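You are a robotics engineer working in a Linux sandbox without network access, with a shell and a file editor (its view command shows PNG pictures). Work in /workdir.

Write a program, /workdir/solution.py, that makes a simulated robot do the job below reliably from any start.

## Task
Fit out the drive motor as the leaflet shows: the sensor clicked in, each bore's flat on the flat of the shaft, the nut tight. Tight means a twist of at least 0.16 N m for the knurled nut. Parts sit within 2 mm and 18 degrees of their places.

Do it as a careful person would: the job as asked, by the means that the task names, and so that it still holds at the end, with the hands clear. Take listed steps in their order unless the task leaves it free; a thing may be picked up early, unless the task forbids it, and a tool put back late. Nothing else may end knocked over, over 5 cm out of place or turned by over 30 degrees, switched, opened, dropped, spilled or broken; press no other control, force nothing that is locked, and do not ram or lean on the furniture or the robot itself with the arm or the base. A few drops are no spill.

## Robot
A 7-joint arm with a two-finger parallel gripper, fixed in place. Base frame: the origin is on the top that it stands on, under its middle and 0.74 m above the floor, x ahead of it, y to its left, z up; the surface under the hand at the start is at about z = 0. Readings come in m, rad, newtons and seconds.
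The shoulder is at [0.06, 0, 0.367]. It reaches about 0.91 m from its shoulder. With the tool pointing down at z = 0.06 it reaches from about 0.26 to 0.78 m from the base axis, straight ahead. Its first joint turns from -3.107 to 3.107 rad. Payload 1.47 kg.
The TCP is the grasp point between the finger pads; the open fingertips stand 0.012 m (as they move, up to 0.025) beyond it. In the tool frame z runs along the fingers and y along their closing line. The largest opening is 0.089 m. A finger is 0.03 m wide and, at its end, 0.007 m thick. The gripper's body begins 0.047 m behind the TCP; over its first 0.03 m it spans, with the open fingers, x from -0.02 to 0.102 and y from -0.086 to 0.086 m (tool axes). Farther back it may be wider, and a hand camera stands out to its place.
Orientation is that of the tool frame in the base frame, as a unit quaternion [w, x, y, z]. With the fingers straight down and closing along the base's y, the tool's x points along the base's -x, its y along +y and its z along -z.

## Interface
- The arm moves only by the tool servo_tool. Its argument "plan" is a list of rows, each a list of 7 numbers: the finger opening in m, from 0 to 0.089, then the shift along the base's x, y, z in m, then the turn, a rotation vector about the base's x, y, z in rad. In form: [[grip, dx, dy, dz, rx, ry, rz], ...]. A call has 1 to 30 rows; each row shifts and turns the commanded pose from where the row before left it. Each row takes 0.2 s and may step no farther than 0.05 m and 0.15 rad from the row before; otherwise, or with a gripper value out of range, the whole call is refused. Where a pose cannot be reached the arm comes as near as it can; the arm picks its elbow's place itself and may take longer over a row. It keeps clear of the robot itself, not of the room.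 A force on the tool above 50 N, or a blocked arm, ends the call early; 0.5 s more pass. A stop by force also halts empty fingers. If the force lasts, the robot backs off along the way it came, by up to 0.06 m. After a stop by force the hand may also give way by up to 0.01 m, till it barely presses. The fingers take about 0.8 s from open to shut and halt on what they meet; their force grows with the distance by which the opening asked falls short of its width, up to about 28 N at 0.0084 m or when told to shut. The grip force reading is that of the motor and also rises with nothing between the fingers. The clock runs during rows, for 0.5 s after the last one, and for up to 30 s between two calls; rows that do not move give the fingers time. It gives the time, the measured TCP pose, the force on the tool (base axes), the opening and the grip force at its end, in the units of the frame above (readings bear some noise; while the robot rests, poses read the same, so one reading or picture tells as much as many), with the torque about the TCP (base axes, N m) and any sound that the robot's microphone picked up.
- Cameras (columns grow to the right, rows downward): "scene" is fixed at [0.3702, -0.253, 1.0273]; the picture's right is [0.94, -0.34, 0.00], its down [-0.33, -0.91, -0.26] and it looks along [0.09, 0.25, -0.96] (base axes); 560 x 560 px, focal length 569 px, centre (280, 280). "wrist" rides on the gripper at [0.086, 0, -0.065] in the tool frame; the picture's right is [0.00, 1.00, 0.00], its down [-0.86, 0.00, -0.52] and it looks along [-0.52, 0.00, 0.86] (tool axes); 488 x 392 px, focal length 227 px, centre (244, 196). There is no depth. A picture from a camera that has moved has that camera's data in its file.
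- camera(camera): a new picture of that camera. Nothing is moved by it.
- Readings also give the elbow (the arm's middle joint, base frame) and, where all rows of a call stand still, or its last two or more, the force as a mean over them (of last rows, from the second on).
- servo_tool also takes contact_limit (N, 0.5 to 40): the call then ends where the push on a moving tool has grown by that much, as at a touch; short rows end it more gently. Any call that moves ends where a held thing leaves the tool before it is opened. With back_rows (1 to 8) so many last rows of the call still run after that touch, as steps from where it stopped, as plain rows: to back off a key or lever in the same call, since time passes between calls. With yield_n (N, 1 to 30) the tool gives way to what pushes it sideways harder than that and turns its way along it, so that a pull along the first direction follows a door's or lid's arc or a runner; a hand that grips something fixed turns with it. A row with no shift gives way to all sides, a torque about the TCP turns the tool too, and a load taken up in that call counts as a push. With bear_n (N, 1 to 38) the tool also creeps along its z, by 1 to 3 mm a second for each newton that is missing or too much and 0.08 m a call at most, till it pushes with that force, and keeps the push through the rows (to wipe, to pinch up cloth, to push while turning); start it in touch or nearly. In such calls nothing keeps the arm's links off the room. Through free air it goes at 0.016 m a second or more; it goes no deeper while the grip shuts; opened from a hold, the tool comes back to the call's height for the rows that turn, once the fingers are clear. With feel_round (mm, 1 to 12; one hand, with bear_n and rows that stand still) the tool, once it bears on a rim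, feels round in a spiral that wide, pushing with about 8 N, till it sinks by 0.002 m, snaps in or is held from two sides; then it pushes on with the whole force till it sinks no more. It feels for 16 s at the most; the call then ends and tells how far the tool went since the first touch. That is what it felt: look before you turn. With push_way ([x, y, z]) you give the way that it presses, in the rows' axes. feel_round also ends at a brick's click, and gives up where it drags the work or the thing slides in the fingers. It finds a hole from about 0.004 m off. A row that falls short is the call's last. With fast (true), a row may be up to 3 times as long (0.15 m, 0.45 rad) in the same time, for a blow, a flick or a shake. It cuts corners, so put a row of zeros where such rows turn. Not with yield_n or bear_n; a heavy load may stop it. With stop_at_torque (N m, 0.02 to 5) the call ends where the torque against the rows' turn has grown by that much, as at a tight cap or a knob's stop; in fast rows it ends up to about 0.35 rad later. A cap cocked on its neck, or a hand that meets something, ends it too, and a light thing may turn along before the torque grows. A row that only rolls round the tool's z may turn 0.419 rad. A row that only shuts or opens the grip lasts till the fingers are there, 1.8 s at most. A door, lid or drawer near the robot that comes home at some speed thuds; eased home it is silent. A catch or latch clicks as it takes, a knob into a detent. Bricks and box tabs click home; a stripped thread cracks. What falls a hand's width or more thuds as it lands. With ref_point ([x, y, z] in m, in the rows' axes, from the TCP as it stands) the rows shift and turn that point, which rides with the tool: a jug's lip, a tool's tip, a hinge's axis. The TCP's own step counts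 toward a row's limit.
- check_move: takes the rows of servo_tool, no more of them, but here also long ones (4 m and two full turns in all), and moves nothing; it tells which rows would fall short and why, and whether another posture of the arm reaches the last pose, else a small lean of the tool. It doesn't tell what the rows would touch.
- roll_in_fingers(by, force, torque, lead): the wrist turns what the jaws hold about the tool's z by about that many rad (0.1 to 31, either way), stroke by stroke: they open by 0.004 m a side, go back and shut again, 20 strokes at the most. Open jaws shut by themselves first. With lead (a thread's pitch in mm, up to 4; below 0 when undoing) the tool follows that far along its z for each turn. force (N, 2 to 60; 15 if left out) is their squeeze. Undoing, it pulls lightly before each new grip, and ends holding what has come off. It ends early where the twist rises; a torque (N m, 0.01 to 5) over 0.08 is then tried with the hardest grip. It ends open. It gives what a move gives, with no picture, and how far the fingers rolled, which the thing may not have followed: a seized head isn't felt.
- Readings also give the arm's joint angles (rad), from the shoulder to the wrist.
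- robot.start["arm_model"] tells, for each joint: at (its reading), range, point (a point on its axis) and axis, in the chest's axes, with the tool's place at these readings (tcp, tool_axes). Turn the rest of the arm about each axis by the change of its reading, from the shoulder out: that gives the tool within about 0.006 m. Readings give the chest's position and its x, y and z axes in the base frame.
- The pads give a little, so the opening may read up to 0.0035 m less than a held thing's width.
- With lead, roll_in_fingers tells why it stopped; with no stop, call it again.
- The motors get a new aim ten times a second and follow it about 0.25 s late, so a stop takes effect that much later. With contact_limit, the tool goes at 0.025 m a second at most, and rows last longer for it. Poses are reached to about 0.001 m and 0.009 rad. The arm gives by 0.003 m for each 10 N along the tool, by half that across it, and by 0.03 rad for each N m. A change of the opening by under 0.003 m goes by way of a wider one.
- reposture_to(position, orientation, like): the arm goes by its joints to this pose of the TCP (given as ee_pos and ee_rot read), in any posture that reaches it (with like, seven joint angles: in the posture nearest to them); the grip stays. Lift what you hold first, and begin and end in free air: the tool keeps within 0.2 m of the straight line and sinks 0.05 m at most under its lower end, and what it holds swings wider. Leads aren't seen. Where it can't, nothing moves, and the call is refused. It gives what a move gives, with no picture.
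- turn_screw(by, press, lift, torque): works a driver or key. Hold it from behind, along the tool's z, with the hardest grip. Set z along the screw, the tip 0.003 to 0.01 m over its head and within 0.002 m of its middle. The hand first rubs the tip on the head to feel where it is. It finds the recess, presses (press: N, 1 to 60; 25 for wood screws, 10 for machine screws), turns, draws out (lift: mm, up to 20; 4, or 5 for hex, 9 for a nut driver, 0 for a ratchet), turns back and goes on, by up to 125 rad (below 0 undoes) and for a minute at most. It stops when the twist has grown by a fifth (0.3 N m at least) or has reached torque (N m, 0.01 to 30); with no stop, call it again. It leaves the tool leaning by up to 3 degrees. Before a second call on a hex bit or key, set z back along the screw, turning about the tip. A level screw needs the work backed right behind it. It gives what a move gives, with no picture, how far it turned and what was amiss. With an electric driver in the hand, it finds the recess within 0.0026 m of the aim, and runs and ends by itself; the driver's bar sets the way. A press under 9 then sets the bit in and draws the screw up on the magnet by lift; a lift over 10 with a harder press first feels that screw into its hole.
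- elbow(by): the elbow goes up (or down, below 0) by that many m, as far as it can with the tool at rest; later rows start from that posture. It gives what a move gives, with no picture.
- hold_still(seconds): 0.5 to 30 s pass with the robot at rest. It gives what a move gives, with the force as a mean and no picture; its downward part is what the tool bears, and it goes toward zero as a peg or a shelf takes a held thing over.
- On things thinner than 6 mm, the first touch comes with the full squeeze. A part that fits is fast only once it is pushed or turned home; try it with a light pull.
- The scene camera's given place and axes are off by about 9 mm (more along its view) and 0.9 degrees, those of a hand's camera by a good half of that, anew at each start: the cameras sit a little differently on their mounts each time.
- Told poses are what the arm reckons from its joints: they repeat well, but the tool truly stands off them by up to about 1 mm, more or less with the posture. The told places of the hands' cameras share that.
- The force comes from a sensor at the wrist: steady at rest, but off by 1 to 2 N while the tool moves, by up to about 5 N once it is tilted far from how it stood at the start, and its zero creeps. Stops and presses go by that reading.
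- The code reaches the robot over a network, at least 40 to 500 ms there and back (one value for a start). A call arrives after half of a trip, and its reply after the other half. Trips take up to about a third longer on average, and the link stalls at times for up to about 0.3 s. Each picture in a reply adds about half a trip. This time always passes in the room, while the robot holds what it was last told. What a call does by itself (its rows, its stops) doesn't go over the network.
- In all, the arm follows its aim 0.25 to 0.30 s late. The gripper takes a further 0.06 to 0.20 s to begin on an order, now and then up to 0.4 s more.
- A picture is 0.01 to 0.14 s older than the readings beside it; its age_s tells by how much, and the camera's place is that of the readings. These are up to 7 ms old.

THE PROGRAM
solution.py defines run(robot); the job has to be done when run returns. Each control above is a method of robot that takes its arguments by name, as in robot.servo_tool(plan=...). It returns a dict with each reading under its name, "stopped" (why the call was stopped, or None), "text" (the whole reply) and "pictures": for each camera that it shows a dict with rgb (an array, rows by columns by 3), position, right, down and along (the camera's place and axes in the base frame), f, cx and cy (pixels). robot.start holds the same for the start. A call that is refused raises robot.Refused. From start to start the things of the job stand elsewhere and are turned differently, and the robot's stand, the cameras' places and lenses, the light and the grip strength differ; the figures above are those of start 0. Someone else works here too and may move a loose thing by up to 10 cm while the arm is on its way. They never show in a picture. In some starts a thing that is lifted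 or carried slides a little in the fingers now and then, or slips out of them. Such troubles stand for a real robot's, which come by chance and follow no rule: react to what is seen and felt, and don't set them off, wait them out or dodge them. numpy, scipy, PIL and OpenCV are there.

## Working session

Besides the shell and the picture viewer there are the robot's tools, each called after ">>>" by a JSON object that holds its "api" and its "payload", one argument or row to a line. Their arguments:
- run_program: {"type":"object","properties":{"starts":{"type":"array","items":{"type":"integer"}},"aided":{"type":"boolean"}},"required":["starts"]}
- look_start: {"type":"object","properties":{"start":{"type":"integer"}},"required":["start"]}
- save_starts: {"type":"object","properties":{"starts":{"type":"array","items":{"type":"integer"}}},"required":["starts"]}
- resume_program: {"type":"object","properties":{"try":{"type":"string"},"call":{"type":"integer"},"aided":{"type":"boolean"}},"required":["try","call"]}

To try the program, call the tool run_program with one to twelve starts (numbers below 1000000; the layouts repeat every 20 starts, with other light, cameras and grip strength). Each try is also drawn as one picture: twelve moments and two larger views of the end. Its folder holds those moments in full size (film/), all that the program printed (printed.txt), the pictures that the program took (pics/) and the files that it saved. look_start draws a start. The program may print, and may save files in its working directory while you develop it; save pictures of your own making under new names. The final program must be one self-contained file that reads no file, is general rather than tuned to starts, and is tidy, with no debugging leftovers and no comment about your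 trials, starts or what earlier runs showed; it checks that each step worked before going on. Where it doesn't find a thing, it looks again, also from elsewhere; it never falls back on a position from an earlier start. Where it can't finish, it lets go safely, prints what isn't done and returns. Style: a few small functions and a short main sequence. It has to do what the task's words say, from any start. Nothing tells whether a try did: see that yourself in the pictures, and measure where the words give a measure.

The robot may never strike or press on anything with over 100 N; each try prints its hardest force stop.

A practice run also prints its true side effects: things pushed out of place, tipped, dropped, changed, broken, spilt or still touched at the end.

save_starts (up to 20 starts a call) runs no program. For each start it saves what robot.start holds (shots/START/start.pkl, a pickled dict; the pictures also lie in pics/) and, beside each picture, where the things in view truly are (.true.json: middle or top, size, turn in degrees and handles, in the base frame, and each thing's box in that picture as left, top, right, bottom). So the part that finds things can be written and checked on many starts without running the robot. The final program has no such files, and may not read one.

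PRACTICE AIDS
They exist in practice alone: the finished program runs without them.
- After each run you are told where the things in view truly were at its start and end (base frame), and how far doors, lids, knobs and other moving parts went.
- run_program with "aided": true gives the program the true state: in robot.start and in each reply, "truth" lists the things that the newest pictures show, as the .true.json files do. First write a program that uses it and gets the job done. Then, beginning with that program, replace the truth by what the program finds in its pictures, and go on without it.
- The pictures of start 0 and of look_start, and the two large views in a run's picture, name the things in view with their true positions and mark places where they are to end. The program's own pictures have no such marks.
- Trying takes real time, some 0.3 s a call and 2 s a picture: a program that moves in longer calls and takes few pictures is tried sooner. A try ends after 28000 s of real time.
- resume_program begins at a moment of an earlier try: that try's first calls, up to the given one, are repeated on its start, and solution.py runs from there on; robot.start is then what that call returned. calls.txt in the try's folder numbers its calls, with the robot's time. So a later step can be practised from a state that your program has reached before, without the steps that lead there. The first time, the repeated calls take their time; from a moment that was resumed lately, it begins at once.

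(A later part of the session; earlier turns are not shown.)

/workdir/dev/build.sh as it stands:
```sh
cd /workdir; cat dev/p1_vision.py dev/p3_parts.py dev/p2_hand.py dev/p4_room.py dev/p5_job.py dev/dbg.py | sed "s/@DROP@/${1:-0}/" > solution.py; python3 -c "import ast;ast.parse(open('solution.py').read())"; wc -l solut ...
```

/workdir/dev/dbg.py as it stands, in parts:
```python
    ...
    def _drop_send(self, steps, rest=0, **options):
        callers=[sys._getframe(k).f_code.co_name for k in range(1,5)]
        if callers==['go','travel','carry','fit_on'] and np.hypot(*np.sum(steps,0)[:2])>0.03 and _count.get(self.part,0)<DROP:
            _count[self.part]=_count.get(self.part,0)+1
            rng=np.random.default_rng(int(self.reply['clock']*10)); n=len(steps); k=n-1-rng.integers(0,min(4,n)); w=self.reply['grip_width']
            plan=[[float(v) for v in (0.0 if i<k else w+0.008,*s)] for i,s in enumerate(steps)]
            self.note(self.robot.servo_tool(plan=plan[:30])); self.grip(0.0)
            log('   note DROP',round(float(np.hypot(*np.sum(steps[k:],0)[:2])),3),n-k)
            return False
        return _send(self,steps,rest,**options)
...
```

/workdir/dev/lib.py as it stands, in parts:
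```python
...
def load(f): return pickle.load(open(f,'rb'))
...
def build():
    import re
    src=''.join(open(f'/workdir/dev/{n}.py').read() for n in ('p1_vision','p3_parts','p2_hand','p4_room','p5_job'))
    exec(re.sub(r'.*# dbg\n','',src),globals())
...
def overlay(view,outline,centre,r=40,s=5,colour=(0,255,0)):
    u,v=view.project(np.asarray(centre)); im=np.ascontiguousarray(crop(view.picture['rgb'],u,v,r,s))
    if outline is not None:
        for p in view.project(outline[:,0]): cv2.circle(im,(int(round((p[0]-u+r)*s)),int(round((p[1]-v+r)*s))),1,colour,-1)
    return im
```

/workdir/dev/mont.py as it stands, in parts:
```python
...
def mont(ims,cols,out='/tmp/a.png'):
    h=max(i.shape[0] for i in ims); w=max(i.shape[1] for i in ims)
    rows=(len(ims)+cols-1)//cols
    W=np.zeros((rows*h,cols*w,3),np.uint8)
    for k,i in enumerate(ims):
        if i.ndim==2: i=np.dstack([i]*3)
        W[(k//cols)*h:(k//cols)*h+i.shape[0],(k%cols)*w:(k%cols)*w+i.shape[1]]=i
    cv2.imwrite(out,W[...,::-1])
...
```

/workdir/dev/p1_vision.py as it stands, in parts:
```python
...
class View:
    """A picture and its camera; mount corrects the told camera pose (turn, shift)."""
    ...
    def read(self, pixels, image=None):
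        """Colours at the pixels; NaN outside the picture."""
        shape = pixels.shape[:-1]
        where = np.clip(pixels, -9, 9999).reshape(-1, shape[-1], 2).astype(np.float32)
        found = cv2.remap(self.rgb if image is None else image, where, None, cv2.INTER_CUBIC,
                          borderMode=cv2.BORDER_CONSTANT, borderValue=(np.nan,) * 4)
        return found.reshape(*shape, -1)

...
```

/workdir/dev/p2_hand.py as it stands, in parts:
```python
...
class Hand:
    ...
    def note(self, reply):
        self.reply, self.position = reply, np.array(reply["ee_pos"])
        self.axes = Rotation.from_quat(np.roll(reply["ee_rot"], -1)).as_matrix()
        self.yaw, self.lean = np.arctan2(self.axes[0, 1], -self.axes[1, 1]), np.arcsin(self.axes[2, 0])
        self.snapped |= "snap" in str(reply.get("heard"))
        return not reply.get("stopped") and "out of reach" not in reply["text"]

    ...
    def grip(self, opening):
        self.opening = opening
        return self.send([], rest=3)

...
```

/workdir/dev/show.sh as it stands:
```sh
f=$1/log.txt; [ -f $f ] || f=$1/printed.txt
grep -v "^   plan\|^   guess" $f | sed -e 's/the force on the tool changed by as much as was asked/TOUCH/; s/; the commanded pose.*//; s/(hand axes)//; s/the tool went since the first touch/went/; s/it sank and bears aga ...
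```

```bash
cd /workdir && sh dev/show.sh runs/017_start8 230; cat runs/017_start8/printed.txt; ls runs/017_start8 | head -100
```

```text
spot [ 0.512 -0.096  0.   ] 0.7269373536109924
spot2 [ 0.5 -0.1  0. ] 0.537559449672699
motor [ 0.4956 -0.0985  0.      5.5026] [-0.0062 -0.0068 -0.0064  0.0042  0.0009  0.0082] 0.8709150326797386
speed sensor 0
   note 0
   #14 seen-true [ 0.4  0.3 -0. ] yaw 2.5 q 0.72 true in hand [  0.1  -2.1 -77.2] 68.2 tilt 0
   #15 seen-true [ 0.1 -1.  -0. ] yaw 0.8 q 0.84 true in hand [  0.5   0.6 -86.9] -2.8 tilt 0
   gripped: t=70.9 p=[0.3908, 0.0072, 0.0365] F=[0.4, 0.2, 0.4] w=0.016
   #16 seen-true [-0.3 -0.7 -0. ] yaw -0.2 q 0.7 true in hand [ -0.1  -0.3 -36.5] 0.5 tilt 1
   carried: t=79.7 p=[0.518, -0.1204, 0.1443] F=[0.0, -0.1, -0.2] w=0.016
   #17 seen-true [-1.   0.1 -0.2] yaw 0.1 q -1 true in hand [ -0.3   0.3 -36.3] 0.2 tilt 1
   #17 seen-true [-1.   0.1 -1.1] yaw 0.1 q 0.77 true in hand [ -0.3   0.3 -36.3] 0.2 tilt 1
   off goal [-0.2569  1.0767 -1.057 ] -0.12851355146613752
   down 0.1224: t=83.2 p=[0.5191, -0.1212, 0.129] F=[-1.0, -0.2, 1.7] w=0.016 row 6: TOUCH
   felt: t=87.7 p=[0.5168, -0.1212, 0.1217] F=[0.9, -0.3, 0.3] w=0.016 went: [-0.0023, 0.0003, -0.007] heard: snap row 3: SANK
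   released: t=91.2 p=[0.5168, -0.1212, 0.1217] F=[-0.1, 0.1, 0.1] w=0.0299
   #19 seen-true [-0.2  0.8  0.5] yaw 0.3 q 0.3 true in hand [   0.6   -0.1 -149.5] 0.1 tilt 0
shaft spacer 0
   #20 seen-true [0.7 0.2 0. ] yaw -23.4 q 1.0 true in hand [  0.8   0.6 -77.2] 30.9 tilt 0
   gripped: t=110.4 p=[0.5383, 0.0984, 0.0274] F=[0.0, -0.1, -0.1] w=0.0196
   #21 seen-true [ 0.   0.8 -0. ] yaw -22.4 q 0.92 true in hand [ -0.3  -0.4 -27.4] 37.6 tilt 0
   carried: t=115.3 p=[0.4958, -0.0991, 0.2424] F=[0.0, 0.1, -0.2] w=0.0196
   #22 seen-true [-0.1  0.8 -0.2] yaw -22.6 q -1 true in hand [ -0.8  -0.1 -27.4] 37.7 tilt 0
   #22 seen-true [-0.1  0.8 -0.2] yaw -22.6 q 0.94 true in hand [ -0.8  -0.1 -27.4] 37.7 tilt 0
   off goal [-0.4449  0.3237 -0.2288] -0.002293372918747045
   down 0.1156: t=122.4 p=[0.4962, -0.0993, 0.1491] F=[-0.9, 0.0, 0.1] w=0.0196
   released: t=126.0 p=[0.4962, -0.0992, 0.1489] F=[-0.2, 0.0, 0.1] w=0.034
   #24 seen-true [0.7 0.4 0.8] yaw -63.7 q 0.69 true in hand [  -1.     0.2 -146.3] 31.7 tilt 0
magnet disc 0
   #25 seen-true [-75.3  77.4   0. ] yaw -66.0 q 0.0 true in hand [ 82.5 -60.1 -80.4] 22.0 tilt 0
magnet disc 1
   note ([0.692, -0.463, 0.007], 0, 31)
   #32 seen-true [0.1 0.8 0. ] yaw -2.0 q 0.92 true in hand [ 26.1  -4.9 -80.6] 25.9 tilt 0
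   gripped: t=180.2 p=[0.6866, -0.4577, 0.0334] F=[0.2, -0.2, -0.1] w=0.0231
   #33 seen-true [-0.6  0.8  0. ] yaw -3.0 q 0.6 true in hand [  8.3  -0.5 -33.4] 24.9 tilt 0
   aside [ 0.5406 -0.4035  0.    ]
   carried: t=186.7 p=[0.5343, -0.3985, 0.0635] F=[0.2, 0.2, -0.1] w=0.0231
   #34 seen-true [-0.5  0.9 -0. ] yaw -2.8 q -1 true in hand [  7.9  -0.6 -33.5] 24.7 tilt 0
   #34 seen-true [-0.5  0.9  0.1] yaw 2.0 q 0.42 true in hand [  7.9  -0.6 -33.5] 24.7 tilt 0
   set down: t=189.6 p=[0.5343, -0.399, 0.0333] F=[0.4, -0.1, 0.8] w=0.0231
   released: t=192.8 p=[0.5343, -0.3987, 0.0322] F=[0.4, -0.2, 0.1] w=0.0372
magnet disc 2
   #35 seen-true [-0.1  0.8  0. ] yaw 0.0 q 0.8 true in hand [ -0.1   0.3 -80.7] 24.8 tilt 0
   gripped: t=207.4 p=[0.5403, -0.4031, 0.0307] F=[-0.2, 0.0, 0.1] w=0.0231
   #36 seen-true [-0.1  1.3 -0. ] yaw -2.0 q 0.68 true in hand [  0.3  -0.9 -30.7] 25.0 tilt 0
   carried: t=212.8 p=[0.4955, -0.0985, 0.246] F=[0.1, -0.4, -0.2] w=0.0231
   #37 seen-true [-0.7  1.3  0.2] yaw -1.6 q -1 true in hand [  0.3  -0.7 -31. ] 24.6 tilt 0
   #37 seen-true [-0.7  1.3 -0. ] yaw 0.0 q 0.52 true in hand [  0.3  -0.7 -31. ] 24.6 tilt 0
   off goal [ 0.3205  0.5979 -0.0113] 1.726203230653844
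   down 0.1290: t=220.2 p=[0.4953, -0.0989, 0.1484] F=[-0.1, -0.2, 0.1] w=0.0231
   released: t=223.6 p=[0.4953, -0.0989, 0.1484] F=[-0.3, 0.0, 0.0] w=0.0372
   #39 seen-true [0.1 0.9 0.6] yaw -3.0 q 0.61 true in hand [  -0.4   -0.1 -136.7] 22.6 tilt 0
cooling fan 0
   #40 seen-true [-0.2  0.7  0. ] yaw 1.0 q 0.95 true in hand [  1.5  -1.1 -88.5] 119.6 tilt 0
   #41 seen-true [ 0.4 -0.   0. ] yaw 0.0 q 0.95 true in hand [ -0.8  -0.1 -87.6] 51.9 tilt 0
   gripped: t=251.8 p=[0.7406, -0.139, 0.0381] F=[0.0, -0.3, 0.6] w=0.0236
   #42 seen-true [ 0.7 -0.3  0. ] yaw 0.0 q 0.76 true in hand [  0.2  -0.3 -38.1] 51.9 tilt 0
   carried: t=260.3 p=[0.4972, -0.0969, 0.2525] F=[0.2, -0.2, 0.0] w=0.0236
   #43 seen-true [-6.   0.2  2.4] yaw 0.3 q -1 true in hand [  5.1   0.4 -40.5] 51.6 tilt 2
   #43 seen-true [-6.   0.2 -1.9] yaw 5.0 q 0.34 true in hand [  5.1   0.4 -40.5] 51.6 tilt 2
   off goal [ 2.3421  2.4093 -4.8562] 4.72620323065381
   down 0.1534: t=264.1 p=[0.4951, -0.0995, 0.2316] F=[0.0, -0.4, -0.5] w=0.0236 row 8: TOUCH
   felt: t=270.6 p=[0.4958, -0.0957, 0.1991] F=[0.6, 0.7, 0.7] w=0.0236 went: [-0.0003, 0.0007, -0.0092] row 3: SANK
   felt: t=277.3 p=[0.4962, -0.0944, 0.1488] F=[-0.6, 0.6, 1.2] w=0.0236 went: [0.0001, 0.001, -0.0495] row 3: SANK
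   released: t=280.6 p=[0.4964, -0.0944, 0.1488] F=[-0.4, 0.3, 0.0] w=0.0381
   #45 seen-true [0.2 0.6 1. ] yaw -1.0 q 0.58 true in hand [   4.7    0.1 -124.1] 51.9 tilt 0
iron flywheel 0
   #46 seen-true [ 1.4 -0.1  0. ] yaw 0.0 q 0.85 true in hand [  0.3  -2.5 -90. ] 127.5 tilt 0
   #47 seen-true [ 0.1 -1.3  0. ] yaw 0.0 q 0.76 true in hand [ -0.7   1.3 -90.4] 52.7 tilt 0
   gripped: t=308.0 p=[0.352, 0.2306, 0.0406] F=[-0.6, -0.1, 0.8] w=0.0296
   #48 seen-true [-0.2 -1.5  0. ] yaw -2.0 q 0.53 true in hand [ -0.5   0.2 -40.6] 52.3 tilt 0
   carried: t=318.9 p=[0.4983, -0.0989, 0.2556] F=[-0.2, 0.1, -6.1] w=0.0296
   #49 seen-true [-0.8  0.6  0.6] yaw -2.8 q -1 true in hand [ -0.9  -0.4 -41.6] 53.1 tilt 1
   #49 seen-true [-0.8  0.6  0.8] yaw 1.0 q 0.51 true in hand [ -0.9  -0.4 -41.6] 53.1 tilt 1
   off goal [ 3.0805  1.2421 -0.2137] 3.7262032306538213
   down 0.1718: t=325.6 p=[0.495, -0.0995, 0.1716] F=[-1.7, 0.6, 0.7] w=0.0296
   released: t=330.1 p=[0.4944, -0.0996, 0.1715] F=[-0.3, -0.2, 0.0] w=0.0435
   #51 seen-true [ 0.6 -0.   1.1] yaw -136.0 q 0.67 true in hand [  -0.4    0.  -101.9] 52.9 tilt 0
belt pulley 0
   #52 seen-true [ 0.9  0.  -0. ] yaw 1.0 q 1.0 true in hand [ -0.4  -0.5 -80.1] 152.3 tilt 0
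   #53 seen-true [-1.2 -0.3 -0. ] yaw -1.0 q 0.92 true in hand [  0.8  -0.  -78.6] -27.8 tilt 0
   gripped: t=360.5 p=[0.3677, -0.1254, 0.0284] F=[-0.1, 0.2, 0.3] w=0.0272
   #54 seen-true [-1.6 -0.3 -0. ] yaw 0.0 q 0.84 true in hand [  1.7   0.4 -28.4] -27.3 tilt 0
   carried: t=367.8 p=[0.4952, -0.0985, 0.2434] F=[-0.2, -0.2, -0.8] w=0.0272
   #55 seen-true [-0.2  0.1 -0.4] yaw -0.4 q -1 true in hand [  1.9   0.1 -28.4] -26.9 tilt 0
   #55 seen-true [-0.2  0.1 -0.4] yaw -1.0 q 0.84 true in hand [  1.9   0.1 -28.4] -26.9 tilt 0
   off goal [ 1.2351 -0.3171 -0.4123] -0.2737967693461843
   down 0.1838: t=373.2 p=[0.494, -0.0982, 0.1832] F=[-1.9, 0.6, 3.8] w=0.0272
   released: t=377.2 p=[0.4939, -0.0982, 0.1832] F=[-0.2, 0.5, 0.5] w=0.0435
   #57 seen-true [ 0.2  0.9 -1. ] yaw -1.0 q 0.62 true in hand [  1.4  -0.5 -77.9] -27.0 tilt 0
thrust washer 0
   #58 seen-true [0.5 0.9 0. ] yaw 17.6 q 0.61 true in hand [  2.3  -2.1 -72.8] -17.8 tilt 0
   gripped: t=393.4 p=[0.6162, -0.2895, 0.0351] F=[-0.4, 0.3, 0.3] w=0.026
   #59 seen-true [-0.1  0.9 -0. ] yaw 17.6 q 0.72 true in hand [ -0.4   0.4 -23.1] -17.8 tilt 0
   carried: t=398.4 p=[0.4956, -0.0995, 0.2382] F=[-0.3, 0.1, 0.0] w=0.026
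   #60 seen-true [0.2 0.5 0.4] yaw 16.9 q -1 true in hand [ -0.7   0.4 -23.2] -17.1 tilt 1
   #60 seen-true [0.2 0.5 0.5] yaw 16.9 q 0.91 true in hand [ -0.7   0.4 -23.2] -17.1 tilt 1
   off goal [-0.2681 -0.0701  0.4574] -0.11639084793900066
   down 0.1997: t=403.1 p=[0.4965, -0.0991, 0.1997] F=[-0.3, 0.0, 0.7] w=0.026 row 11: TOUCH
   released: t=406.5 p=[0.4965, -0.0991, 0.1997] F=[-0.3, -0.2, 0.0] w=0.0396
   #62 seen-true [ 0.5  0.8 -1. ] yaw -16.7 q 0.59 true in hand [ -1.   -0.3 -59.9] -15.3 tilt 0
knurled nut 0
   #63 seen-true [ 0.4  0.3 -0. ] yaw 31.4 q 1.0 true in hand [  3.3  -2.  -77. ] -31.7 tilt 0
   gripped: t=422.4 p=[0.3158, 0.0272, 0.0282] F=[0.0, 0.3, 0.3] w=0.0296
   #64 seen-true [ 0.   0.7 -0. ] yaw 31.4 q 0.73 true in hand [  1.2  -0.3 -28.2] -31.3 tilt 0
   carried: t=427.4 p=[0.4954, -0.0984, 0.2425] F=[-0.4, 0.1, -0.7] w=0.0296
   #65 seen-true [0.4 0.1 0.5] yaw 31.5 q -1 true in hand [  0.5   0.5 -28.5] -31.4 tilt 1
   #65 seen-true [0.4 0.1 0.4] yaw 31.5 q 0.78 true in hand [  0.5   0.5 -28.5] -31.4 tilt 1
   off goal [ 0.7969  0.5271 -0.5664] 0.1123133210205381
   down 0.2141: t=431.5 p=[0.4942, -0.0989, 0.2157] F=[-0.1, -0.3, 0.6] w=0.0296 row 8: TOUCH
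   rolled: t=495.3 p=[0.4938, -0.0989, 0.2121] F=[-0.3, -0.1, 0.0] w=0.0449 fingers rolled: 18.326 strokes: 7
   rolled: t=556.1 p=[0.4946, -0.0986, 0.2086] F=[-0.5, 0.2, 0.0] w=0.0449 fingers rolled: 15.708 strokes: 6
   rolled: t=589.4 p=[0.4948, -0.0989, 0.2073] F=[-0.1, 0.0, 0.1] w=0.0449 fingers rolled: 3.578 strokes: 4 stopped: the twist at the wrist rose to the torque asked for
   released: t=593.0 p=[0.4948, -0.0989, 0.2073] F=[-0.2, 0.0, -0.1] w=0.0428
   #67 seen-true [-0.1  0.9 -0.9] yaw -1.7 q 0.69 true in hand [ -0.   -0.3 -55.2] -31.5 tilt 0
calls.txt
d_001_scene_find_motor.pkl
d_002_wrist_find_motor.pkl
d_003_wrist_find_motor.pkl
d_004_wrist_find_motor.pkl
d_005_wrist_find_motor.pkl
d_006_wrist_find_motor.pkl
d_007_wrist_find_motor.pkl
d_008_wrist_survey.pkl
d_009_wrist_survey.pkl
d_010_wrist_survey.pkl
d_011_wrist_survey.pkl
d_012_wrist_survey.pkl
d_013_wrist_survey.pkl
d_014_wrist_locate.pkl
d_015_wrist_locate.pkl
d_016_wrist_init.pkl
d_017_wrist_carry.pkl
d_018_wrist_fit_on.pkl
d_019_wrist_see_on_motor.pkl
d_020_wrist_locate.pkl
d_021_wrist_init.pkl
d_022_wrist_carry.pkl
d_023_wrist_fit_on.pkl
d_024_wrist_see_on_motor.pkl
d_025_wrist_locate.pkl
d_026_wrist_survey.pkl
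d_027_wrist_survey.pkl
d_028_wrist_survey.pkl
d_029_wrist_survey.pkl
d_030_wrist_survey.pkl
d_031_wrist_survey.pkl
d_032_wrist_locate.pkl
d_033_wrist_init.pkl
d_034_wrist_carry.pkl
d_035_wrist_locate.pkl
d_036_wrist_init.pkl
d_037_wrist_carry.pkl
d_038_wrist_fit_on.pkl
d_039_wrist_see_on_motor.pkl
d_040_wrist_locate.pkl
d_041_wrist_locate.pkl
d_042_wrist_init.pkl
d_043_wrist_carry.pkl
d_044_wrist_fit_on.pkl
d_045_wrist_see_on_motor.pkl
d_046_wrist_locate.pkl
d_047_wrist_locate.pkl
d_048_wrist_init.pkl
d_049_wrist_carry.pkl
d_050_wrist_fit_on.pkl
d_051_wrist_see_on_motor.pkl
d_052_wrist_locate.pkl
d_053_wrist_locate.pkl
d_054_wrist_init.pkl
d_055_wrist_carry.pkl
d_056_wrist_fit_on.pkl
d_057_wrist_see_on_motor.pkl
d_058_wrist_locate.pkl
d_059_wrist_init.pkl
d_060_wrist_carry.pkl
d_061_wrist_fit_on.pkl
d_062_wrist_see_on_motor.pkl
d_063_wrist_locate.pkl
d_064_wrist_init.pkl
d_065_wrist_carry.pkl
d_066_wrist_fit_on.pkl
d_067_wrist_see_on_motor.pkl
film
film.png
log.txt
pics
printed.txt
solution.py
```

```bash
cd /workdir && sh dev/show.sh runs/017_start5 230
```

```text
spot [0.416 0.28  0.   ] 0.6436960697174072
spot2 [0.416 0.276 0.   ] 0.6004065871238708
motor [ 0.4188  0.2796 -0.      0.0034] [-0.0004 -0.0007 -0.0062  0.0017 -0.0006 -0.0029] 0.8758278145695364
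speed sensor 0
   note 0
   #14 seen-true [-2.   0.2 -0. ] yaw -175.1 q 0.69 true in hand [  0.3  -0.2 -76.9] -124.3 tilt 0
   #15 seen-true [-1.8 -0.7 -0. ] yaw -179.3 q 0.82 true in hand [  1.8   0.4 -86.7] -95.1 tilt 0
   gripped: t=68.5 p=[0.5197, 0.2655, 0.0367] F=[0.0, 0.1, -0.1] w=0.012
   #16 seen-true [-1.2 -0.6 -0. ] yaw -179.3 q 0.77 true in hand [  2.4  -0.  -36.7] -90.7 tilt 1
   aside [0.6288 0.0946 0.    ]
   carried: t=75.2 p=[0.6284, 0.0942, 0.0667] F=[-0.1, 0.2, -0.2] w=0.012
   #17 seen-true [-1.6 -1.1  0.3] yaw -179.6 q -1 true in hand [  2.8   0.3 -36.7] -90.4 tilt 1
   #17 seen-true [-1.6 -1.1  0. ] yaw -179.6 q 0.73 true in hand [  2.8   0.3 -36.7] -90.4 tilt 1
   set down: t=78.2 p=[0.6286, 0.0944, 0.0365] F=[0.2, 0.0, 0.3] w=0.012 row 8: TOUCH
   released: t=81.4 p=[0.6285, 0.0944, 0.0364] F=[-0.1, 0.2, -0.1] w=0.0259
speed sensor 1
   #18 seen-true [-2.1  0.  -0. ] yaw -178.4 q 0.66 true in hand [  2.3  -1.6 -77.6] -131.6 tilt 0
   #19 seen-true [-1.5  1.2 -0. ] yaw -179.9 q 0.86 true in hand [  1.8  -1.5 -86.8] 178.5 tilt 0
   gripped: t=102.9 p=[0.6289, 0.0924, 0.0369] F=[0.2, 0.1, 0.1] w=0.016
   #20 seen-true [-2.   0.1 -0. ] yaw 179.1 q 0.66 true in hand [  1.9  -0.1 -36.9] -179.0 tilt 0
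   carried: t=109.7 p=[0.4499, 0.2795, 0.1443] F=[0.0, -0.1, -0.2] w=0.016
   #21 seen-true [-1.7 -1.1  1.5] yaw -179.5 q -1 true in hand [  2.1   0.5 -38.3] 179.7 tilt 0
   #21 seen-true [-1.7 -1.1 -0.4] yaw -179.5 q 0.7 true in hand [  2.1   0.5 -38.3] 179.7 tilt 0
   off goal [ 0.4416 -0.8402 -2.397 ] 0.2712190528736878
   down 0.1237: t=113.1 p=[0.4494, 0.2798, 0.1235] F=[-2.0, -2.9, 4.6] w=0.016 heard: snap
   released: t=117.1 p=[0.4494, 0.2797, 0.1234] F=[0.0, 0.2, 0.0] w=0.0301
   #23 seen-true [-1.3 -0.4  0.6] yaw -179.8 q 0.36 true in hand [   1.7   -0.8 -148.9] -179.8 tilt 0
shaft spacer 0
   #24 seen-true [-0.9  0.3  0. ] yaw 113.9 q 1.0 true in hand [  2.   -1.1 -77.2] -114.2 tilt 0
   gripped: t=134.6 p=[0.1112, 0.4758, 0.0268] F=[0.0, 0.2, -0.3] w=0.02
   #25 seen-true [-1.   0.3  0. ] yaw 114.9 q 0.92 true in hand [  1.2   0.3 -26.8] -114.7 tilt 0
   carried: t=140.1 p=[0.4192, 0.2785, 0.2411] F=[0.0, 0.2, -0.5] w=0.02
   #26 seen-true [-0.8  0.3  0.1] yaw 114.3 q -1 true in hand [  0.9  -0.1 -27.1] -114.1 tilt 0
   #26 seen-true [-0.8  0.3  0.2] yaw 114.3 q 0.88 true in hand [  0.9  -0.1 -27.1] -114.1 tilt 0
   off goal [ 0.3402 -0.899  -0.8479] 0.14280361455942747
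   down 0.1149: t=146.9 p=[0.4189, 0.2792, 0.1488] F=[0.0, 0.1, -0.3] w=0.02
   released: t=150.5 p=[0.419, 0.2795, 0.1487] F=[0.1, 0.1, -0.1] w=0.0336
   #28 seen-true [-1.1 -0.4 -0.1] yaw 79.2 q 0.67 true in hand [   0.8   -0.5 -146.8] -117.1 tilt 0
magnet disc 0
   #29 seen-true [-1.1  0.   0. ] yaw 0.0 q 0.73 true in hand [ -0.2   1.1 -81.3] -159.7 tilt 0
   gripped: t=168.1 p=[0.4862, 0.1289, 0.0308] F=[0.0, 0.1, 0.2] w=0.0232
   #30 seen-true [-1.9 -0.7  0. ] yaw 2.0 q 0.65 true in hand [  1.1   0.8 -30.8] -160.7 tilt 0
   carried: t=175.8 p=[0.4195, 0.2801, 0.2452] F=[0.1, 0.1, -0.4] w=0.0232
   #31 seen-true [ 0.3  1.1 -0.5] yaw 1.9 q -1 true in hand [  0.4   0.3 -30.2] -160.6 tilt 0
   #31 seen-true [ 0.3  1.1 -0.5] yaw 2.0 q 0.54 true in hand [  0.4   0.3 -30.2] -160.6 tilt 0
   off goal [-0.5501 -0.5001 -0.5284] -0.19698204625364954
   down 0.1287: t=183.1 p=[0.4199, 0.2801, 0.1504] F=[0.5, -0.2, 0.0] w=0.0232
   released: t=186.6 p=[0.4196, 0.2802, 0.1505] F=[-0.2, 0.2, -0.1] w=0.0371
   #33 seen-true [1.6 1.1 0.7] yaw 63.0 q 0.74 true in hand [  -0.8   -0.2 -136.8] -157.1 tilt 0
cooling fan 0
   #34 seen-true [-0.6  0.3 -0. ] yaw 0.0 q 0.93 true in hand [  3.3  -0.6 -87.7] 143.7 tilt 0
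   #35 seen-true [-0.4 -0.4  0. ] yaw 0.0 q 0.92 true in hand [  0.3   1.  -88.3] -126.2 tilt 0
   gripped: t=213.1 p=[0.4931, 0.4224, 0.038] F=[0.2, -0.2, 0.0] w=0.0237
   #36 seen-true [-0.6 -1.3  0. ] yaw 0.0 q 0.74 true in hand [  0.9   0.4 -38. ] -126.6 tilt 0
   carried: t=221.8 p=[0.4175, 0.2792, 0.2519] F=[0.0, 0.1, -0.4] w=0.0237
   #37 seen-true [-0.6  1.1  1. ] yaw -0.2 q -1 true in hand [  0.9  -0.1 -38.9] -126.4 tilt 1
   #37 seen-true [-0.6  1.1  0.9] yaw 0.0 q 0.62 true in hand [  0.9  -0.1 -38.9] -126.4 tilt 1
   off goal [-2.3362 -0.7443 -1.0565] -0.19698204625364954
   down 0.1490: t=229.2 p=[0.4195, 0.2803, 0.1496] F=[-1.6, -0.3, 2.8] w=0.0237
   released: t=232.8 p=[0.4195, 0.2803, 0.1483] F=[0.1, 0.0, -0.3] w=0.0381
   #39 seen-true [0.2 1.1 0.7] yaw 74.0 q 0.6 true in hand [   0.3   -0.1 -124.4] -127.9 tilt 0
iron flywheel 0
   #40 seen-true [-1.6 -0.   0. ] yaw -1.0 q 0.86 true in hand [ -4.4  -0.4 -91.9] -47.9 tilt 0
   gripped: t=249.1 p=[0.1535, 0.2865, 0.0423] F=[-0.9, -0.1, 2.0] w=0.0296
   #41 seen-true [-1.7  0.5  0. ] yaw -2.0 q 0.71 true in hand [ -0.6   0.3 -42.3] -47.8 tilt 0
   carried: t=251.8 p=[0.1536, 0.2878, 0.2568] F=[0.3, 0.1, -0.4] w=0.0 row 6: the held thing left the tool
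   #42 seen-true [266.8  -6.2 132.3] yaw -84.0 q 0.24 true in hand [-265.6    5.  -235.8] 22.9 tilt 0
   #42 seen-true [267.3  -6.5 133.9] yaw -86.0 q 0.26 true in hand [-265.6    5.  -235.8] 22.9 tilt 0
   #43 seen-true [ 180.7 -195.9  132.9] yaw 69.0 q 0.2 true in hand [-179.5  195.4 -235.1] -23.2 tilt 0
   #43 seen-true [ 182.2 -195.9  134.7] yaw 68.0 q 0.24 true in hand [-179.5  195.4 -235.1] -23.2 tilt 0
   #44 seen-true [191.3 184.8 128.3] yaw -171.0 q 0.23 true in hand [-190.7 -185.2 -234.8] 68.4 tilt 0
   #44 seen-true [193.1 184.9 135.1] yaw -147.0 q 0.24 true in hand [-190.7 -185.2 -234.8] 68.4 tilt 0
iron flywheel 1
   note ([0.153, 0.285, 0.012], 0, 50)
   #51 seen-true [-1.5  0.8  0. ] yaw -1.0 q 0.84 true in hand [ -4.9  -2.1 -92. ] -49.7 tilt 0
   gripped: t=306.1 p=[0.1523, 0.2869, 0.0407] F=[0.7, 1.1, -0.4] w=0.0296
   #52 seen-true [-2.1  0.6  0. ] yaw -2.0 q 0.73 true in hand [ -0.9   0.  -40.7] -49.6 tilt 0
   carried: t=312.7 p=[0.421, 0.2807, 0.2559] F=[0.2, 0.2, -6.3] w=0.0296
   #53 seen-true [-1.5  0.1 -0. ] yaw -1.4 q -1 true in hand [ -1.2   0.4 -40.9] -50.1 tilt 0
   #53 seen-true [-1.5  0.1  0.2] yaw 3.0 q 0.75 true in hand [ -1.2   0.4 -40.9] -50.1 tilt 0
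   off goal [ 0.1264 -0.6891  0.16  ] 4.803017953746345
   down 0.1717: t=319.2 p=[0.4208, 0.2807, 0.1717] F=[-0.3, 0.1, -2.8] w=0.0296
   released: t=322.7 p=[0.421, 0.2806, 0.1705] F=[0.1, 0.2, -0.4] w=0.0435
   #55 seen-true [-1.2  0.3  0.1] yaw -5.0 q 0.81 true in hand [  -0.5    0.4 -103.6] -50.1 tilt 0
belt pulley 0
   #56 seen-true [-0.9  0.5 -0. ] yaw -1.0 q 0.98 true in hand [ -0.1  -5.1 -79.3] 8.5 tilt 0
   gripped: t=340.0 p=[0.2544, 0.4231, 0.0297] F=[-0.2, 0.1, -0.1] w=0.0275
   #57 seen-true [-0.9  0.5 -0. ] yaw 0.0 q 0.88 true in hand [ -0.3   0.3 -29.7] 8.0 tilt 0
   carried: t=346.0 p=[0.4202, 0.2784, 0.244] F=[0.2, 0.1, -1.2] w=0.0275
   #58 seen-true [-1.2 -0.   0.5] yaw -0.0 q -1 true in hand [ -0.1  -0.4 -30. ] 8.0 tilt 0
   #58 seen-true [-1.2 -0.   0.6] yaw -1.0 q 0.83 true in hand [ -0.1  -0.4 -30. ] 8.0 tilt 0
   off goal [-0.0655 -1.4347 -0.4428] -1.1969820462536638
   down 0.1844: t=351.6 p=[0.4203, 0.2798, 0.1846] F=[-0.2, -0.1, 0.2] w=0.0275 row 16: TOUCH
   released: t=355.1 p=[0.4204, 0.2798, 0.1846] F=[0.0, 0.2, -0.2] w=0.0435
   #60 seen-true [-1.4 -0.4 -1.4] yaw -1.0 q 0.78 true in hand [ -0.1  -0.5 -80.2] 9.0 tilt 0
thrust washer 0
   #61 seen-true [-1.3 -0.1 -0. ] yaw 21.9 q 0.48 true in hand [  4.6  -1.9 -72.3] -21.6 tilt 0
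   gripped: t=370.9 p=[0.6383, 0.2295, 0.0344] F=[0.1, 0.2, -0.4] w=0.0259
   #62 seen-true [-1.   0.6 -0. ] yaw 21.9 q 0.69 true in hand [  1.8  -0.2 -22.4] -22.0 tilt 1
   carried: t=375.7 p=[0.4191, 0.2782, 0.2378] F=[0.2, 0.4, -0.5] w=0.0259
   #63 seen-true [-1.2  1.   0.3] yaw 17.6 q -1 true in hand [  2.   -0.5 -22.8] -17.8 tilt 1
   #63 seen-true [-1.2  1.   0.9] yaw 17.6 q 0.84 true in hand [  2.   -0.5 -22.8] -17.8 tilt 1
   off goal [ 0.6068 -0.5376  0.8549] -0.11118325390519586
   down 0.1989: t=380.2 p=[0.4192, 0.2793, 0.1992] F=[-1.7, -1.3, 5.2] w=0.0259
   released: t=384.1 p=[0.4191, 0.2793, 0.1992] F=[0.0, 0.3, -0.2] w=0.0392
   #65 seen-true [-1.   0.1 -0.5] yaw -19.8 q 0.66 true in hand [  1.6   0.6 -58.8] -17.8 tilt 0
knurled nut 0
   #66 seen-true [-1.  -0.3 -0. ] yaw -80.2 q 0.98 true in hand [  2.1   2.  -77.6] 72.6 tilt 0
   gripped: t=399.6 p=[0.4035, 0.132, 0.0271] F=[0.0, -0.1, -0.3] w=0.0296
   #67 seen-true [-1.5 -0.5 -0. ] yaw -80.2 q 0.56 true in hand [  0.9   0.6 -27.1] 72.8 tilt 0
   carried: t=404.1 p=[0.4192, 0.2807, 0.2419] F=[0.2, 0.2, -1.1] w=0.0296
   #68 seen-true [-0.9  0.4 -0.2] yaw -80.6 q -1 true in hand [  0.8  -0.3 -26.9] 73.2 tilt 0
   #68 seen-true [-0.9  0.4  0.1] yaw -80.6 q 0.83 true in hand [  0.8  -0.3 -26.9] 73.2 tilt 0
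   off goal [0.2209 1.223  0.0602] -0.11123338046905333
   down 0.2128: t=408.1 p=[0.4193, 0.2795, 0.2145] F=[-0.2, 0.0, 0.3] w=0.0296 row 8: TOUCH
   rolled: t=475.7 p=[0.4188, 0.2802, 0.2133] F=[0.2, 0.0, -0.2] w=0.0448 fingers rolled: 19.199 strokes: 7
   rolled: t=539.6 p=[0.4201, 0.2799, 0.212] F=[0.1, -0.1, -0.2] w=0.0448 fingers rolled: 15.708 strokes: 6
   rolled: t=564.2 p=[0.4201, 0.28, 0.2108] F=[0.0, -0.1, -0.3] w=0.0448 fingers rolled: 2.199 strokes: 3 stopped: the twist at the wrist rose to the torque asked for
   released: t=567.9 p=[0.4201, 0.28, 0.2108] F=[0.1, 0.1, -0.4] w=0.0429
   #70 seen-true [ 0.9 -1.   0.8] yaw -112.8 q 0.52 true in hand [  0.3   0.1 -55. ] -166.7 tilt 0
```

```bash
cd /workdir && cat > /tmp/a.py <<'E'
exec(open('dev/lib.py').read()); build()
d=load('runs/017_start5/d_023_wrist_see_on_motor.pkl')
for k,v in d['truth'].items(): print(k,v)
ims=[]
for run,names in (('runs/017_start5',['d_014','d_015','d_019','d_020','d_023']),('runs/017_start8',['d_014','d_015','d_016','d_017','d_019'])):
    for n in names:
        d=load(glob.glob(f'{run}/{n}*')[0]); v=View(d['pic'],d['mount']); t=d['truth']['speed sensor']
        ims.append(overlay(v,None,t['centre'],r=35,s=4))
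import inspect; print(inspect.getsource(mont))
mont(ims,5,'/tmp/m.png')
E
python3 /tmp/a.py; cat dev/mont.py
```

```text
shaft spacer {'name': 'shaft spacer', 'centre': [0.112, 0.477, 0.005], 'size': [0.02, 0.02, 0.01], 'yaw': -30.0, 'tilt': 0, 'foot_top_z': [0.0, 0.01]}
magnet disc {'name': 'magnet disc', 'centre': [0.487, 0.128, 0.007], 'size': [0.042, 0.042, 0.013], 'yaw': -143.0, 'tilt': 0, 'foot_top_z': [0.0, 0.013]}
cooling fan {'name': 'cooling fan', 'centre': [0.494, 0.422, 0.01], 'size': [0.077, 0.078, 0.02], 'yaw': -172.0, 'tilt': 0, 'foot_top_z': [0.0, 0.02]}
iron flywheel {'name': 'iron flywheel', 'centre': [0.153, 0.286, 0.012], 'size': [0.087, 0.088, 0.024], 'yaw': 24.0, 'tilt': 0, 'foot_top_z': [0.0, 0.024]}
belt pulley {'name': 'belt pulley', 'centre': [0.255, 0.423, 0.01], 'size': [0.028, 0.028, 0.02], 'yaw': 74.0, 'tilt': 0, 'foot_top_z': [0.0, 0.02]}
thrust washer {'name': 'thrust washer', 'centre': [0.64, 0.23, 0.014], 'size': [0.026, 0.026, 0.004], 'yaw': 0.0, 'tilt': 0, 'foot_top_z': [0.012, 0.016]}
speed sensor {'name': 'speed sensor', 'centre': [0.451, 0.28, 0.097], 'size': [0.012, 0.016, 0.023], 'yaw': 180.0, 'tilt': 0, 'foot_top_z': [0.085, 0.108]}
knurled nut {'name': 'knurled nut', 'centre': [0.404, 0.133, 0.007], 'size': [0.03, 0.03, 0.014], 'yaw': 101.0, 'tilt': 0, 'foot_top_z': [0.0, 0.014]}
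motor leaflet {'name': 'motor leaflet', 'centre': [0.377, 0.597, 0.133], 'size': [0.42, 0.193, 0.265], 'yaw': 3.0, 'tilt': 0, 'foot_top_z': [0.0, 0.265]}
def mont(ims,cols,out='/tmp/a.png'):
    h=max(i.shape[0] for i in ims); w=max(i.shape[1] for i in ims)
    rows=(len(ims)+cols-1)//cols
    W=np.zeros((rows*h,cols*w,3),np.uint8)
    for k,i in enumerate(ims):
        if i.ndim==2: i=np.dstack([i]*3)
        W[(k//cols)*h:(k//cols)*h+i.shape[0],(k%cols)*w:(k%cols)*w+i.shape[1]]=i
    cv2.imwrite(out,W[...,::-1])

import sys,pickle,numpy as np,cv2
def mont(ims,cols,out='/tmp/a.png'):
    h=max(i.shape[0] for i in ims); w=max(i.shape[1] for i in ims)
    rows=(len(ims)+cols-1)//cols
    W=np.zeros((rows*h,cols*w,3),np.uint8)
    for k,i in enumerate(ims):
        if i.ndim==2: i=np.dstack([i]*3)
        W[(k//cols)*h:(k//cols)*h+i.shape[0],(k%cols)*w:(k%cols)*w+i.shape[1]]=i
    cv2.imwrite(out,W[...,::-1])
def crop(im,u,v,r,s):
    M=np.array([[s,0,-(u-r)*s],[0,s,-(v-r)*s]],float)
    return cv2.warpAffine(np.asarray(im),M,(int(2*r*s),int(2*r*s)),flags=cv2.INTER_CUBIC)
if __name__=='__main__':
    cols=int(sys.argv[1]); s=float(sys.argv[2])
    ims=[]
    for f in sys.argv[3:]:
        im=np.asarray(pickle.load(open(f,'rb'))['pic']['rgb']) if f.endswith('pkl') else cv2.imread(f)[...,::-1]
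        ims.append(cv2.resize(im,None,fx=s,fy=s,interpolation=cv2.INTER_CUBIC))
    mont(ims,cols)
```

View /tmp/m.png

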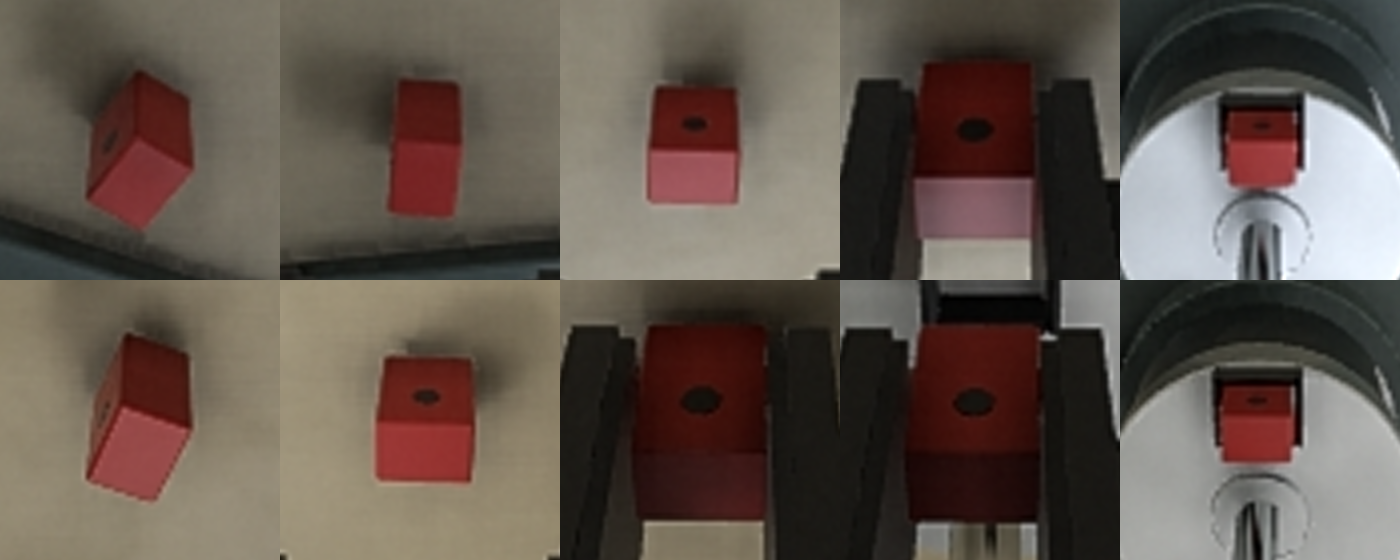

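View /workdir/runs/017_start5/film.png

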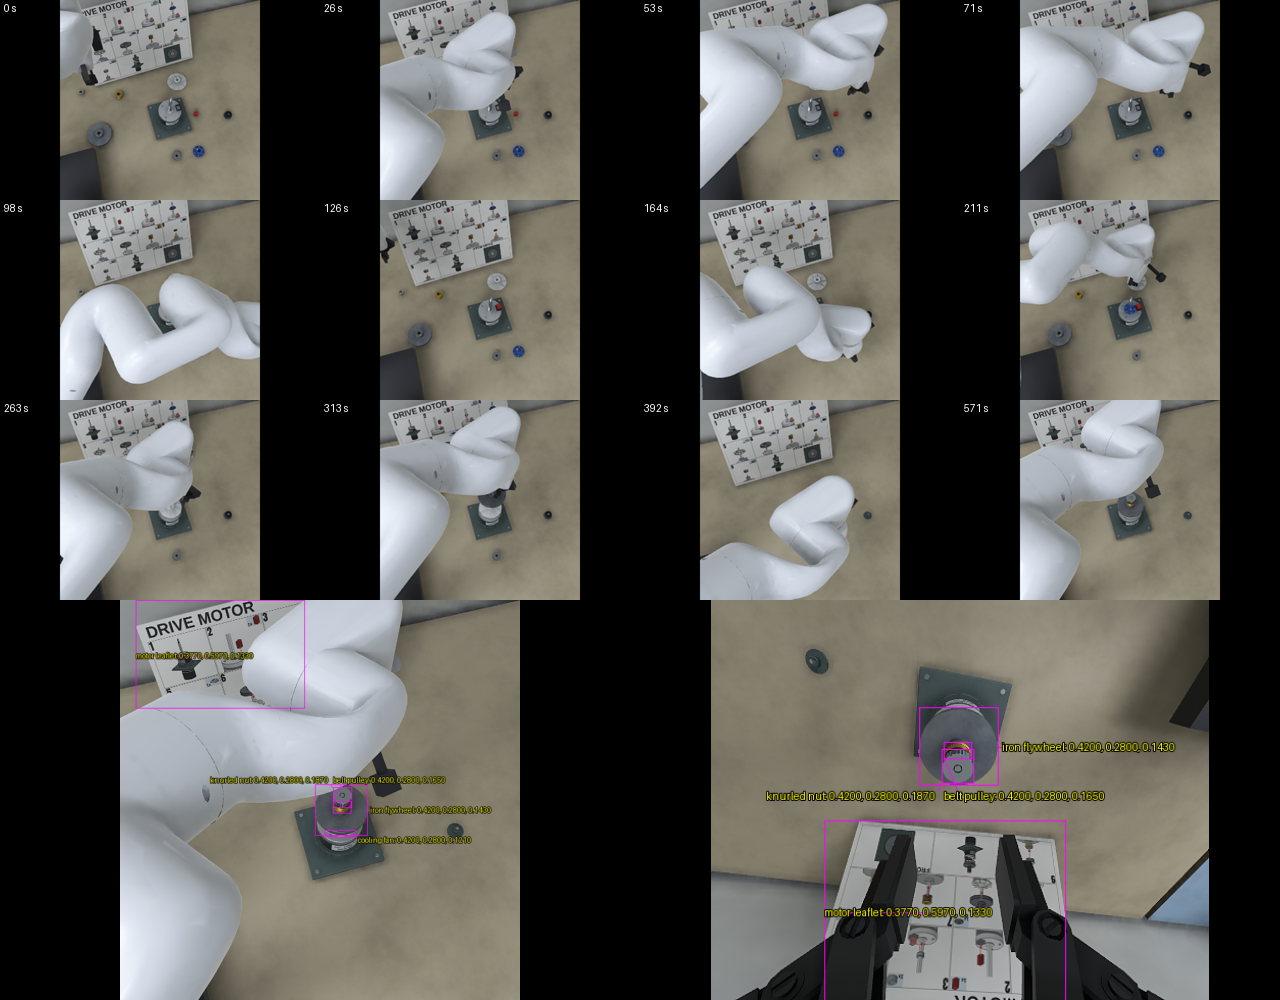

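```bash
cd /workdir && python3 - <<'E'
s=open('dev/dbg.py').read()
s=s.replace("k=n-1-rng.integers(0,min(4,n))","k=int(np.clip(n-rng.integers(0,1+min(n,max(3,int(0.12*n/np.hypot(*np.sum(steps,0)[:2]))))),0,n))")
s=s.replace("self.note(self.robot.servo_tool(plan=plan[:30])); self.grip(0.0)","plan+= [[w+0.008,0,0,0,0,0,0]]*2\n            for i in range(0,len(plan),30): self.note(self.robot.servo_tool(plan=plan[i:i+30]))\n            self.grip(0.0)")
s=s.replace("np.hypot(*np.sum(steps[k:],0)[:2])","np.hypot(*np.sum([np.zeros(6),*steps[k:]],0)[:2])")
s=s.replace("TRIES=5","TRIES=4")
open('dev/dbg.py','w').write(s)
E
sh dev/build.sh 1
```

```text
815 solution.py
```

>>> {"api": "run_program", "payload": {
  "starts": [40,41,42,43],
  "aided": true
}}

```text
start 40: the program ran to its end; ended at 1289 s after 677 calls; force stops 0; side effects: dm flywheel was dropped, not set down; dm pulley was dropped, not set down; dm nut was dropped, not set down; picture: runs/018_start40/film.png
truly, at the start (base frame, m): shaft spacer middle [0.337, 0.231, 0.005], turned 177.0 degrees; magnet disc middle [0.706, -0.255, 0.007], turned 103.0 degrees; cooling fan middle [0.677, -0.149, 0.01], turned 131.0 degrees; iron flywheel middle [0.252, -0.055, 0.012], turned -4.0 degrees; belt pulley middle [0.391, -0.033, 0.01], turned 117.0 degrees; thrust washer middle [0.615, -0.29, 0.014], turned -45.0 degrees; speed sensor middle [0.529, -0.218, 0.012], turned 37.0 degrees; knurled nut middle [0.513, 0.026, 0.007], turned -84.0 degrees
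truly, at the end (base frame, m): shaft spacer middle [0.564, -0.238, 0.01], turned 154.0 degrees; magnet disc middle [0.679, -0.208, 0.007], turned -141.0 degrees; iron flywheel middle [0.495, -0.099, 0.104], turned -46.0 degrees; belt pulley middle [0.495, -0.099, 0.126], turned 133.0 degrees; thrust washer middle [0.657, -0.246, 0.002], turned 4.0 degrees; speed sensor middle [0.631, 0.022, 0.006], turned -116.0 degrees; knurled nut middle [0.495, -0.099, 0.187], turned -116.0 degrees; motor leaflet middle [0.767, 0.076, 0.133], turned -50.0 degrees
Not done: speed sensor
Not done: shaft spacer
Not done: magnet disc
Not done: cooling fan
Not done: iron flywheel
Not done: thrust washer

start 41: the program ran to its end; ended at 989 s after 670 calls; force stops 0; side effects: dm fan on the floor; picture: runs/018_start41/film.png
truly, at the start (base frame, m): shaft spacer middle [0.316, 0.187, 0.005], turned -177.0 degrees; magnet disc middle [0.714, -0.26, 0.007], turned -168.0 degrees; cooling fan middle [0.379, -0.229, 0.01], turned 64.0 degrees; iron flywheel middle [0.333, 0.076, 0.012], turned 16.0 degrees; belt pulley middle [0.588, -0.124, 0.01], turned -98.0 degrees; thrust washer middle [0.58, -0.255, 0.014], turned -45.0 degrees; speed sensor middle [0.548, 0.029, 0.012], turned 37.0 degrees; knurled nut middle [0.653, -0.045, 0.007], turned -41.0 degrees; motor leaflet middle [0.621, 0.209, 0.133], turned -45.0 degrees
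truly, at the end (base frame, m): cooling fan middle [0.164, -0.53, -0.73], turned -18.0 degrees; iron flywheel middle [0.46, -0.064, 0.12], turned -46.0 degrees; belt pulley middle [0.46, -0.064, 0.142], turned -43.0 degrees; thrust washer middle [0.46, -0.064, 0.175], turned 48.0 degrees; speed sensor middle [0.482, -0.086, 0.097], turned -46.0 degrees; knurled nut middle [0.539, -0.056, 0.015], turned -34.0 degrees
Not done: shaft spacer
Not done: cooling fan
Not done: iron flywheel
Not done: belt pulley
Not done: knurled nut

start 42: the program crashed; ended at 581 s after 396 calls; force stops 0; side effects: dm flywheel on the floor; dm pulley is still touched; picture: runs/018_start42/film.png
truly, at the start (base frame, m): shaft spacer middle [0.342, -0.328, 0.005], turned -87.0 degrees; magnet disc middle [0.47, -0.074, 0.007], turned 10.0 degrees; cooling fan middle [0.689, -0.369, 0.01], turned 12.0 degrees; iron flywheel middle [0.27, -0.254, 0.012], turned 20.0 degrees; belt pulley middle [0.258, -0.103, 0.01], turned -17.0 degrees; thrust washer middle [0.509, -0.325, 0.014], turned -45.0 degrees; speed sensor middle [0.362, -0.288, 0.012], turned -151.0 degrees; knurled nut middle [0.211, -0.002, 0.007], turned -31.0 degrees
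truly, at the end (base frame, m): magnet disc middle [0.389, -0.134, 0.105], turned -44.0 degrees; cooling fan middle [0.75, -0.513, 0.01], turned 52.0 degrees; belt pulley middle [0.156, 0.167, 0.01], turned -52.0 degrees; thrust washer middle [0.509, -0.325, 0.014], turned -45.0 degrees; speed sensor middle [0.449, -0.073, 0.008], turned 38.0 degrees; knurled nut middle [0.211, -0.002, 0.007], turned -31.0 degrees; remote control middle [-0.092, 0.382, 0.009], turned -51.0 degrees; motor leaflet middle [0.537, 0.069, 0.133], turned -43.0 degrees; service kit box inner wall middle [-0.214, 0.412, 0.002], turned to -0.0 degrees (shut 90.0, open 0.0)
truly, parts that move: service kit box inner wall turns from 90 (shut) to 0 (open) degrees: -0 at the start, -0 to -0 on the way, -0 at the end
Not done: speed sensor
Not done: cooling fan
Not done: iron flywheel
Traceback (most recent call last):
  File "solution.py", line 768, in run
    if not mount_part(hand, room, part):
           ~~~~~~~~~~^^^^^^^^^^^^^^^^^^
  File "solution.py", line 749, in mount_part
    held, place = pick(hand, room, part, place), None
                  ~~~~^^^^^^^^^^^^^^^^^^^^^^^^^
  File "solution.py", line 650, in pick
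    return Held(hand, part, pose, grasp)
  File "solution.py", line 604, in __init__
    self.fit(hand.look(), pose, level(0.003))
             ~~~~~~~~~^^
  File "solution.py", line 783, in _look
    self.seen=getattr(self,'seen',{}); self.seen.update({k:(t['centre'],t['tilt'],_N[0]) for k,t in self.truth.items()})
                                                                        ~^^^^^^^^
KeyError: 'tilt'

start 43: the program ran to its end; ended at 1563 s after 719 calls; force stops 0; side effects: dm pulley was dropped, not set down; dm nut was dropped, not set down; dm flywheel was dropped, not set down; picture: runs/018_start43/film.png
truly, at the start (base frame, m): shaft spacer middle [0.195, -0.103, 0.005], turned -77.0 degrees; magnet disc middle [0.392, -0.575, 0.007], turned 106.0 degrees; cooling fan middle [0.42, -0.268, 0.01], turned -172.0 degrees; iron flywheel middle [0.145, -0.317, 0.012], turned -103.0 degrees; belt pulley middle [0.388, -0.104, 0.01], turned 124.0 degrees; thrust washer middle [0.23, -0.54, 0.014], turned -90.0 degrees; speed sensor middle [0.309, -0.186, 0.012], turned -60.0 degrees; knurled nut middle [0.212, -0.204, 0.007], turned -69.0 degrees; motor leaflet middle [0.606, -0.402, 0.133], turned -91.0 degrees
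truly, at the end (base frame, m): magnet disc middle [0.435, -0.331, 0.007], turned -65.0 degrees; cooling fan middle [0.28, -0.32, 0.108], turned -86.0 degrees; iron flywheel middle [0.081, -0.294, 0.012], turned 6.0 degrees; belt pulley middle [0.223, -0.199, 0.01], turned -174.0 degrees; thrust washer middle [0.237, -0.382, 0.01], turned 64.0 degrees; speed sensor middle [0.375, -0.476, 0.006], turned -60.0 degrees; knurled nut middle [0.281, -0.32, 0.18], turned -127.0 degrees
Not done: speed sensor
Not done: magnet disc
Not done: iron flywheel
Not done: belt pulley
Not done: thrust washer
Not done: knurled nut
```

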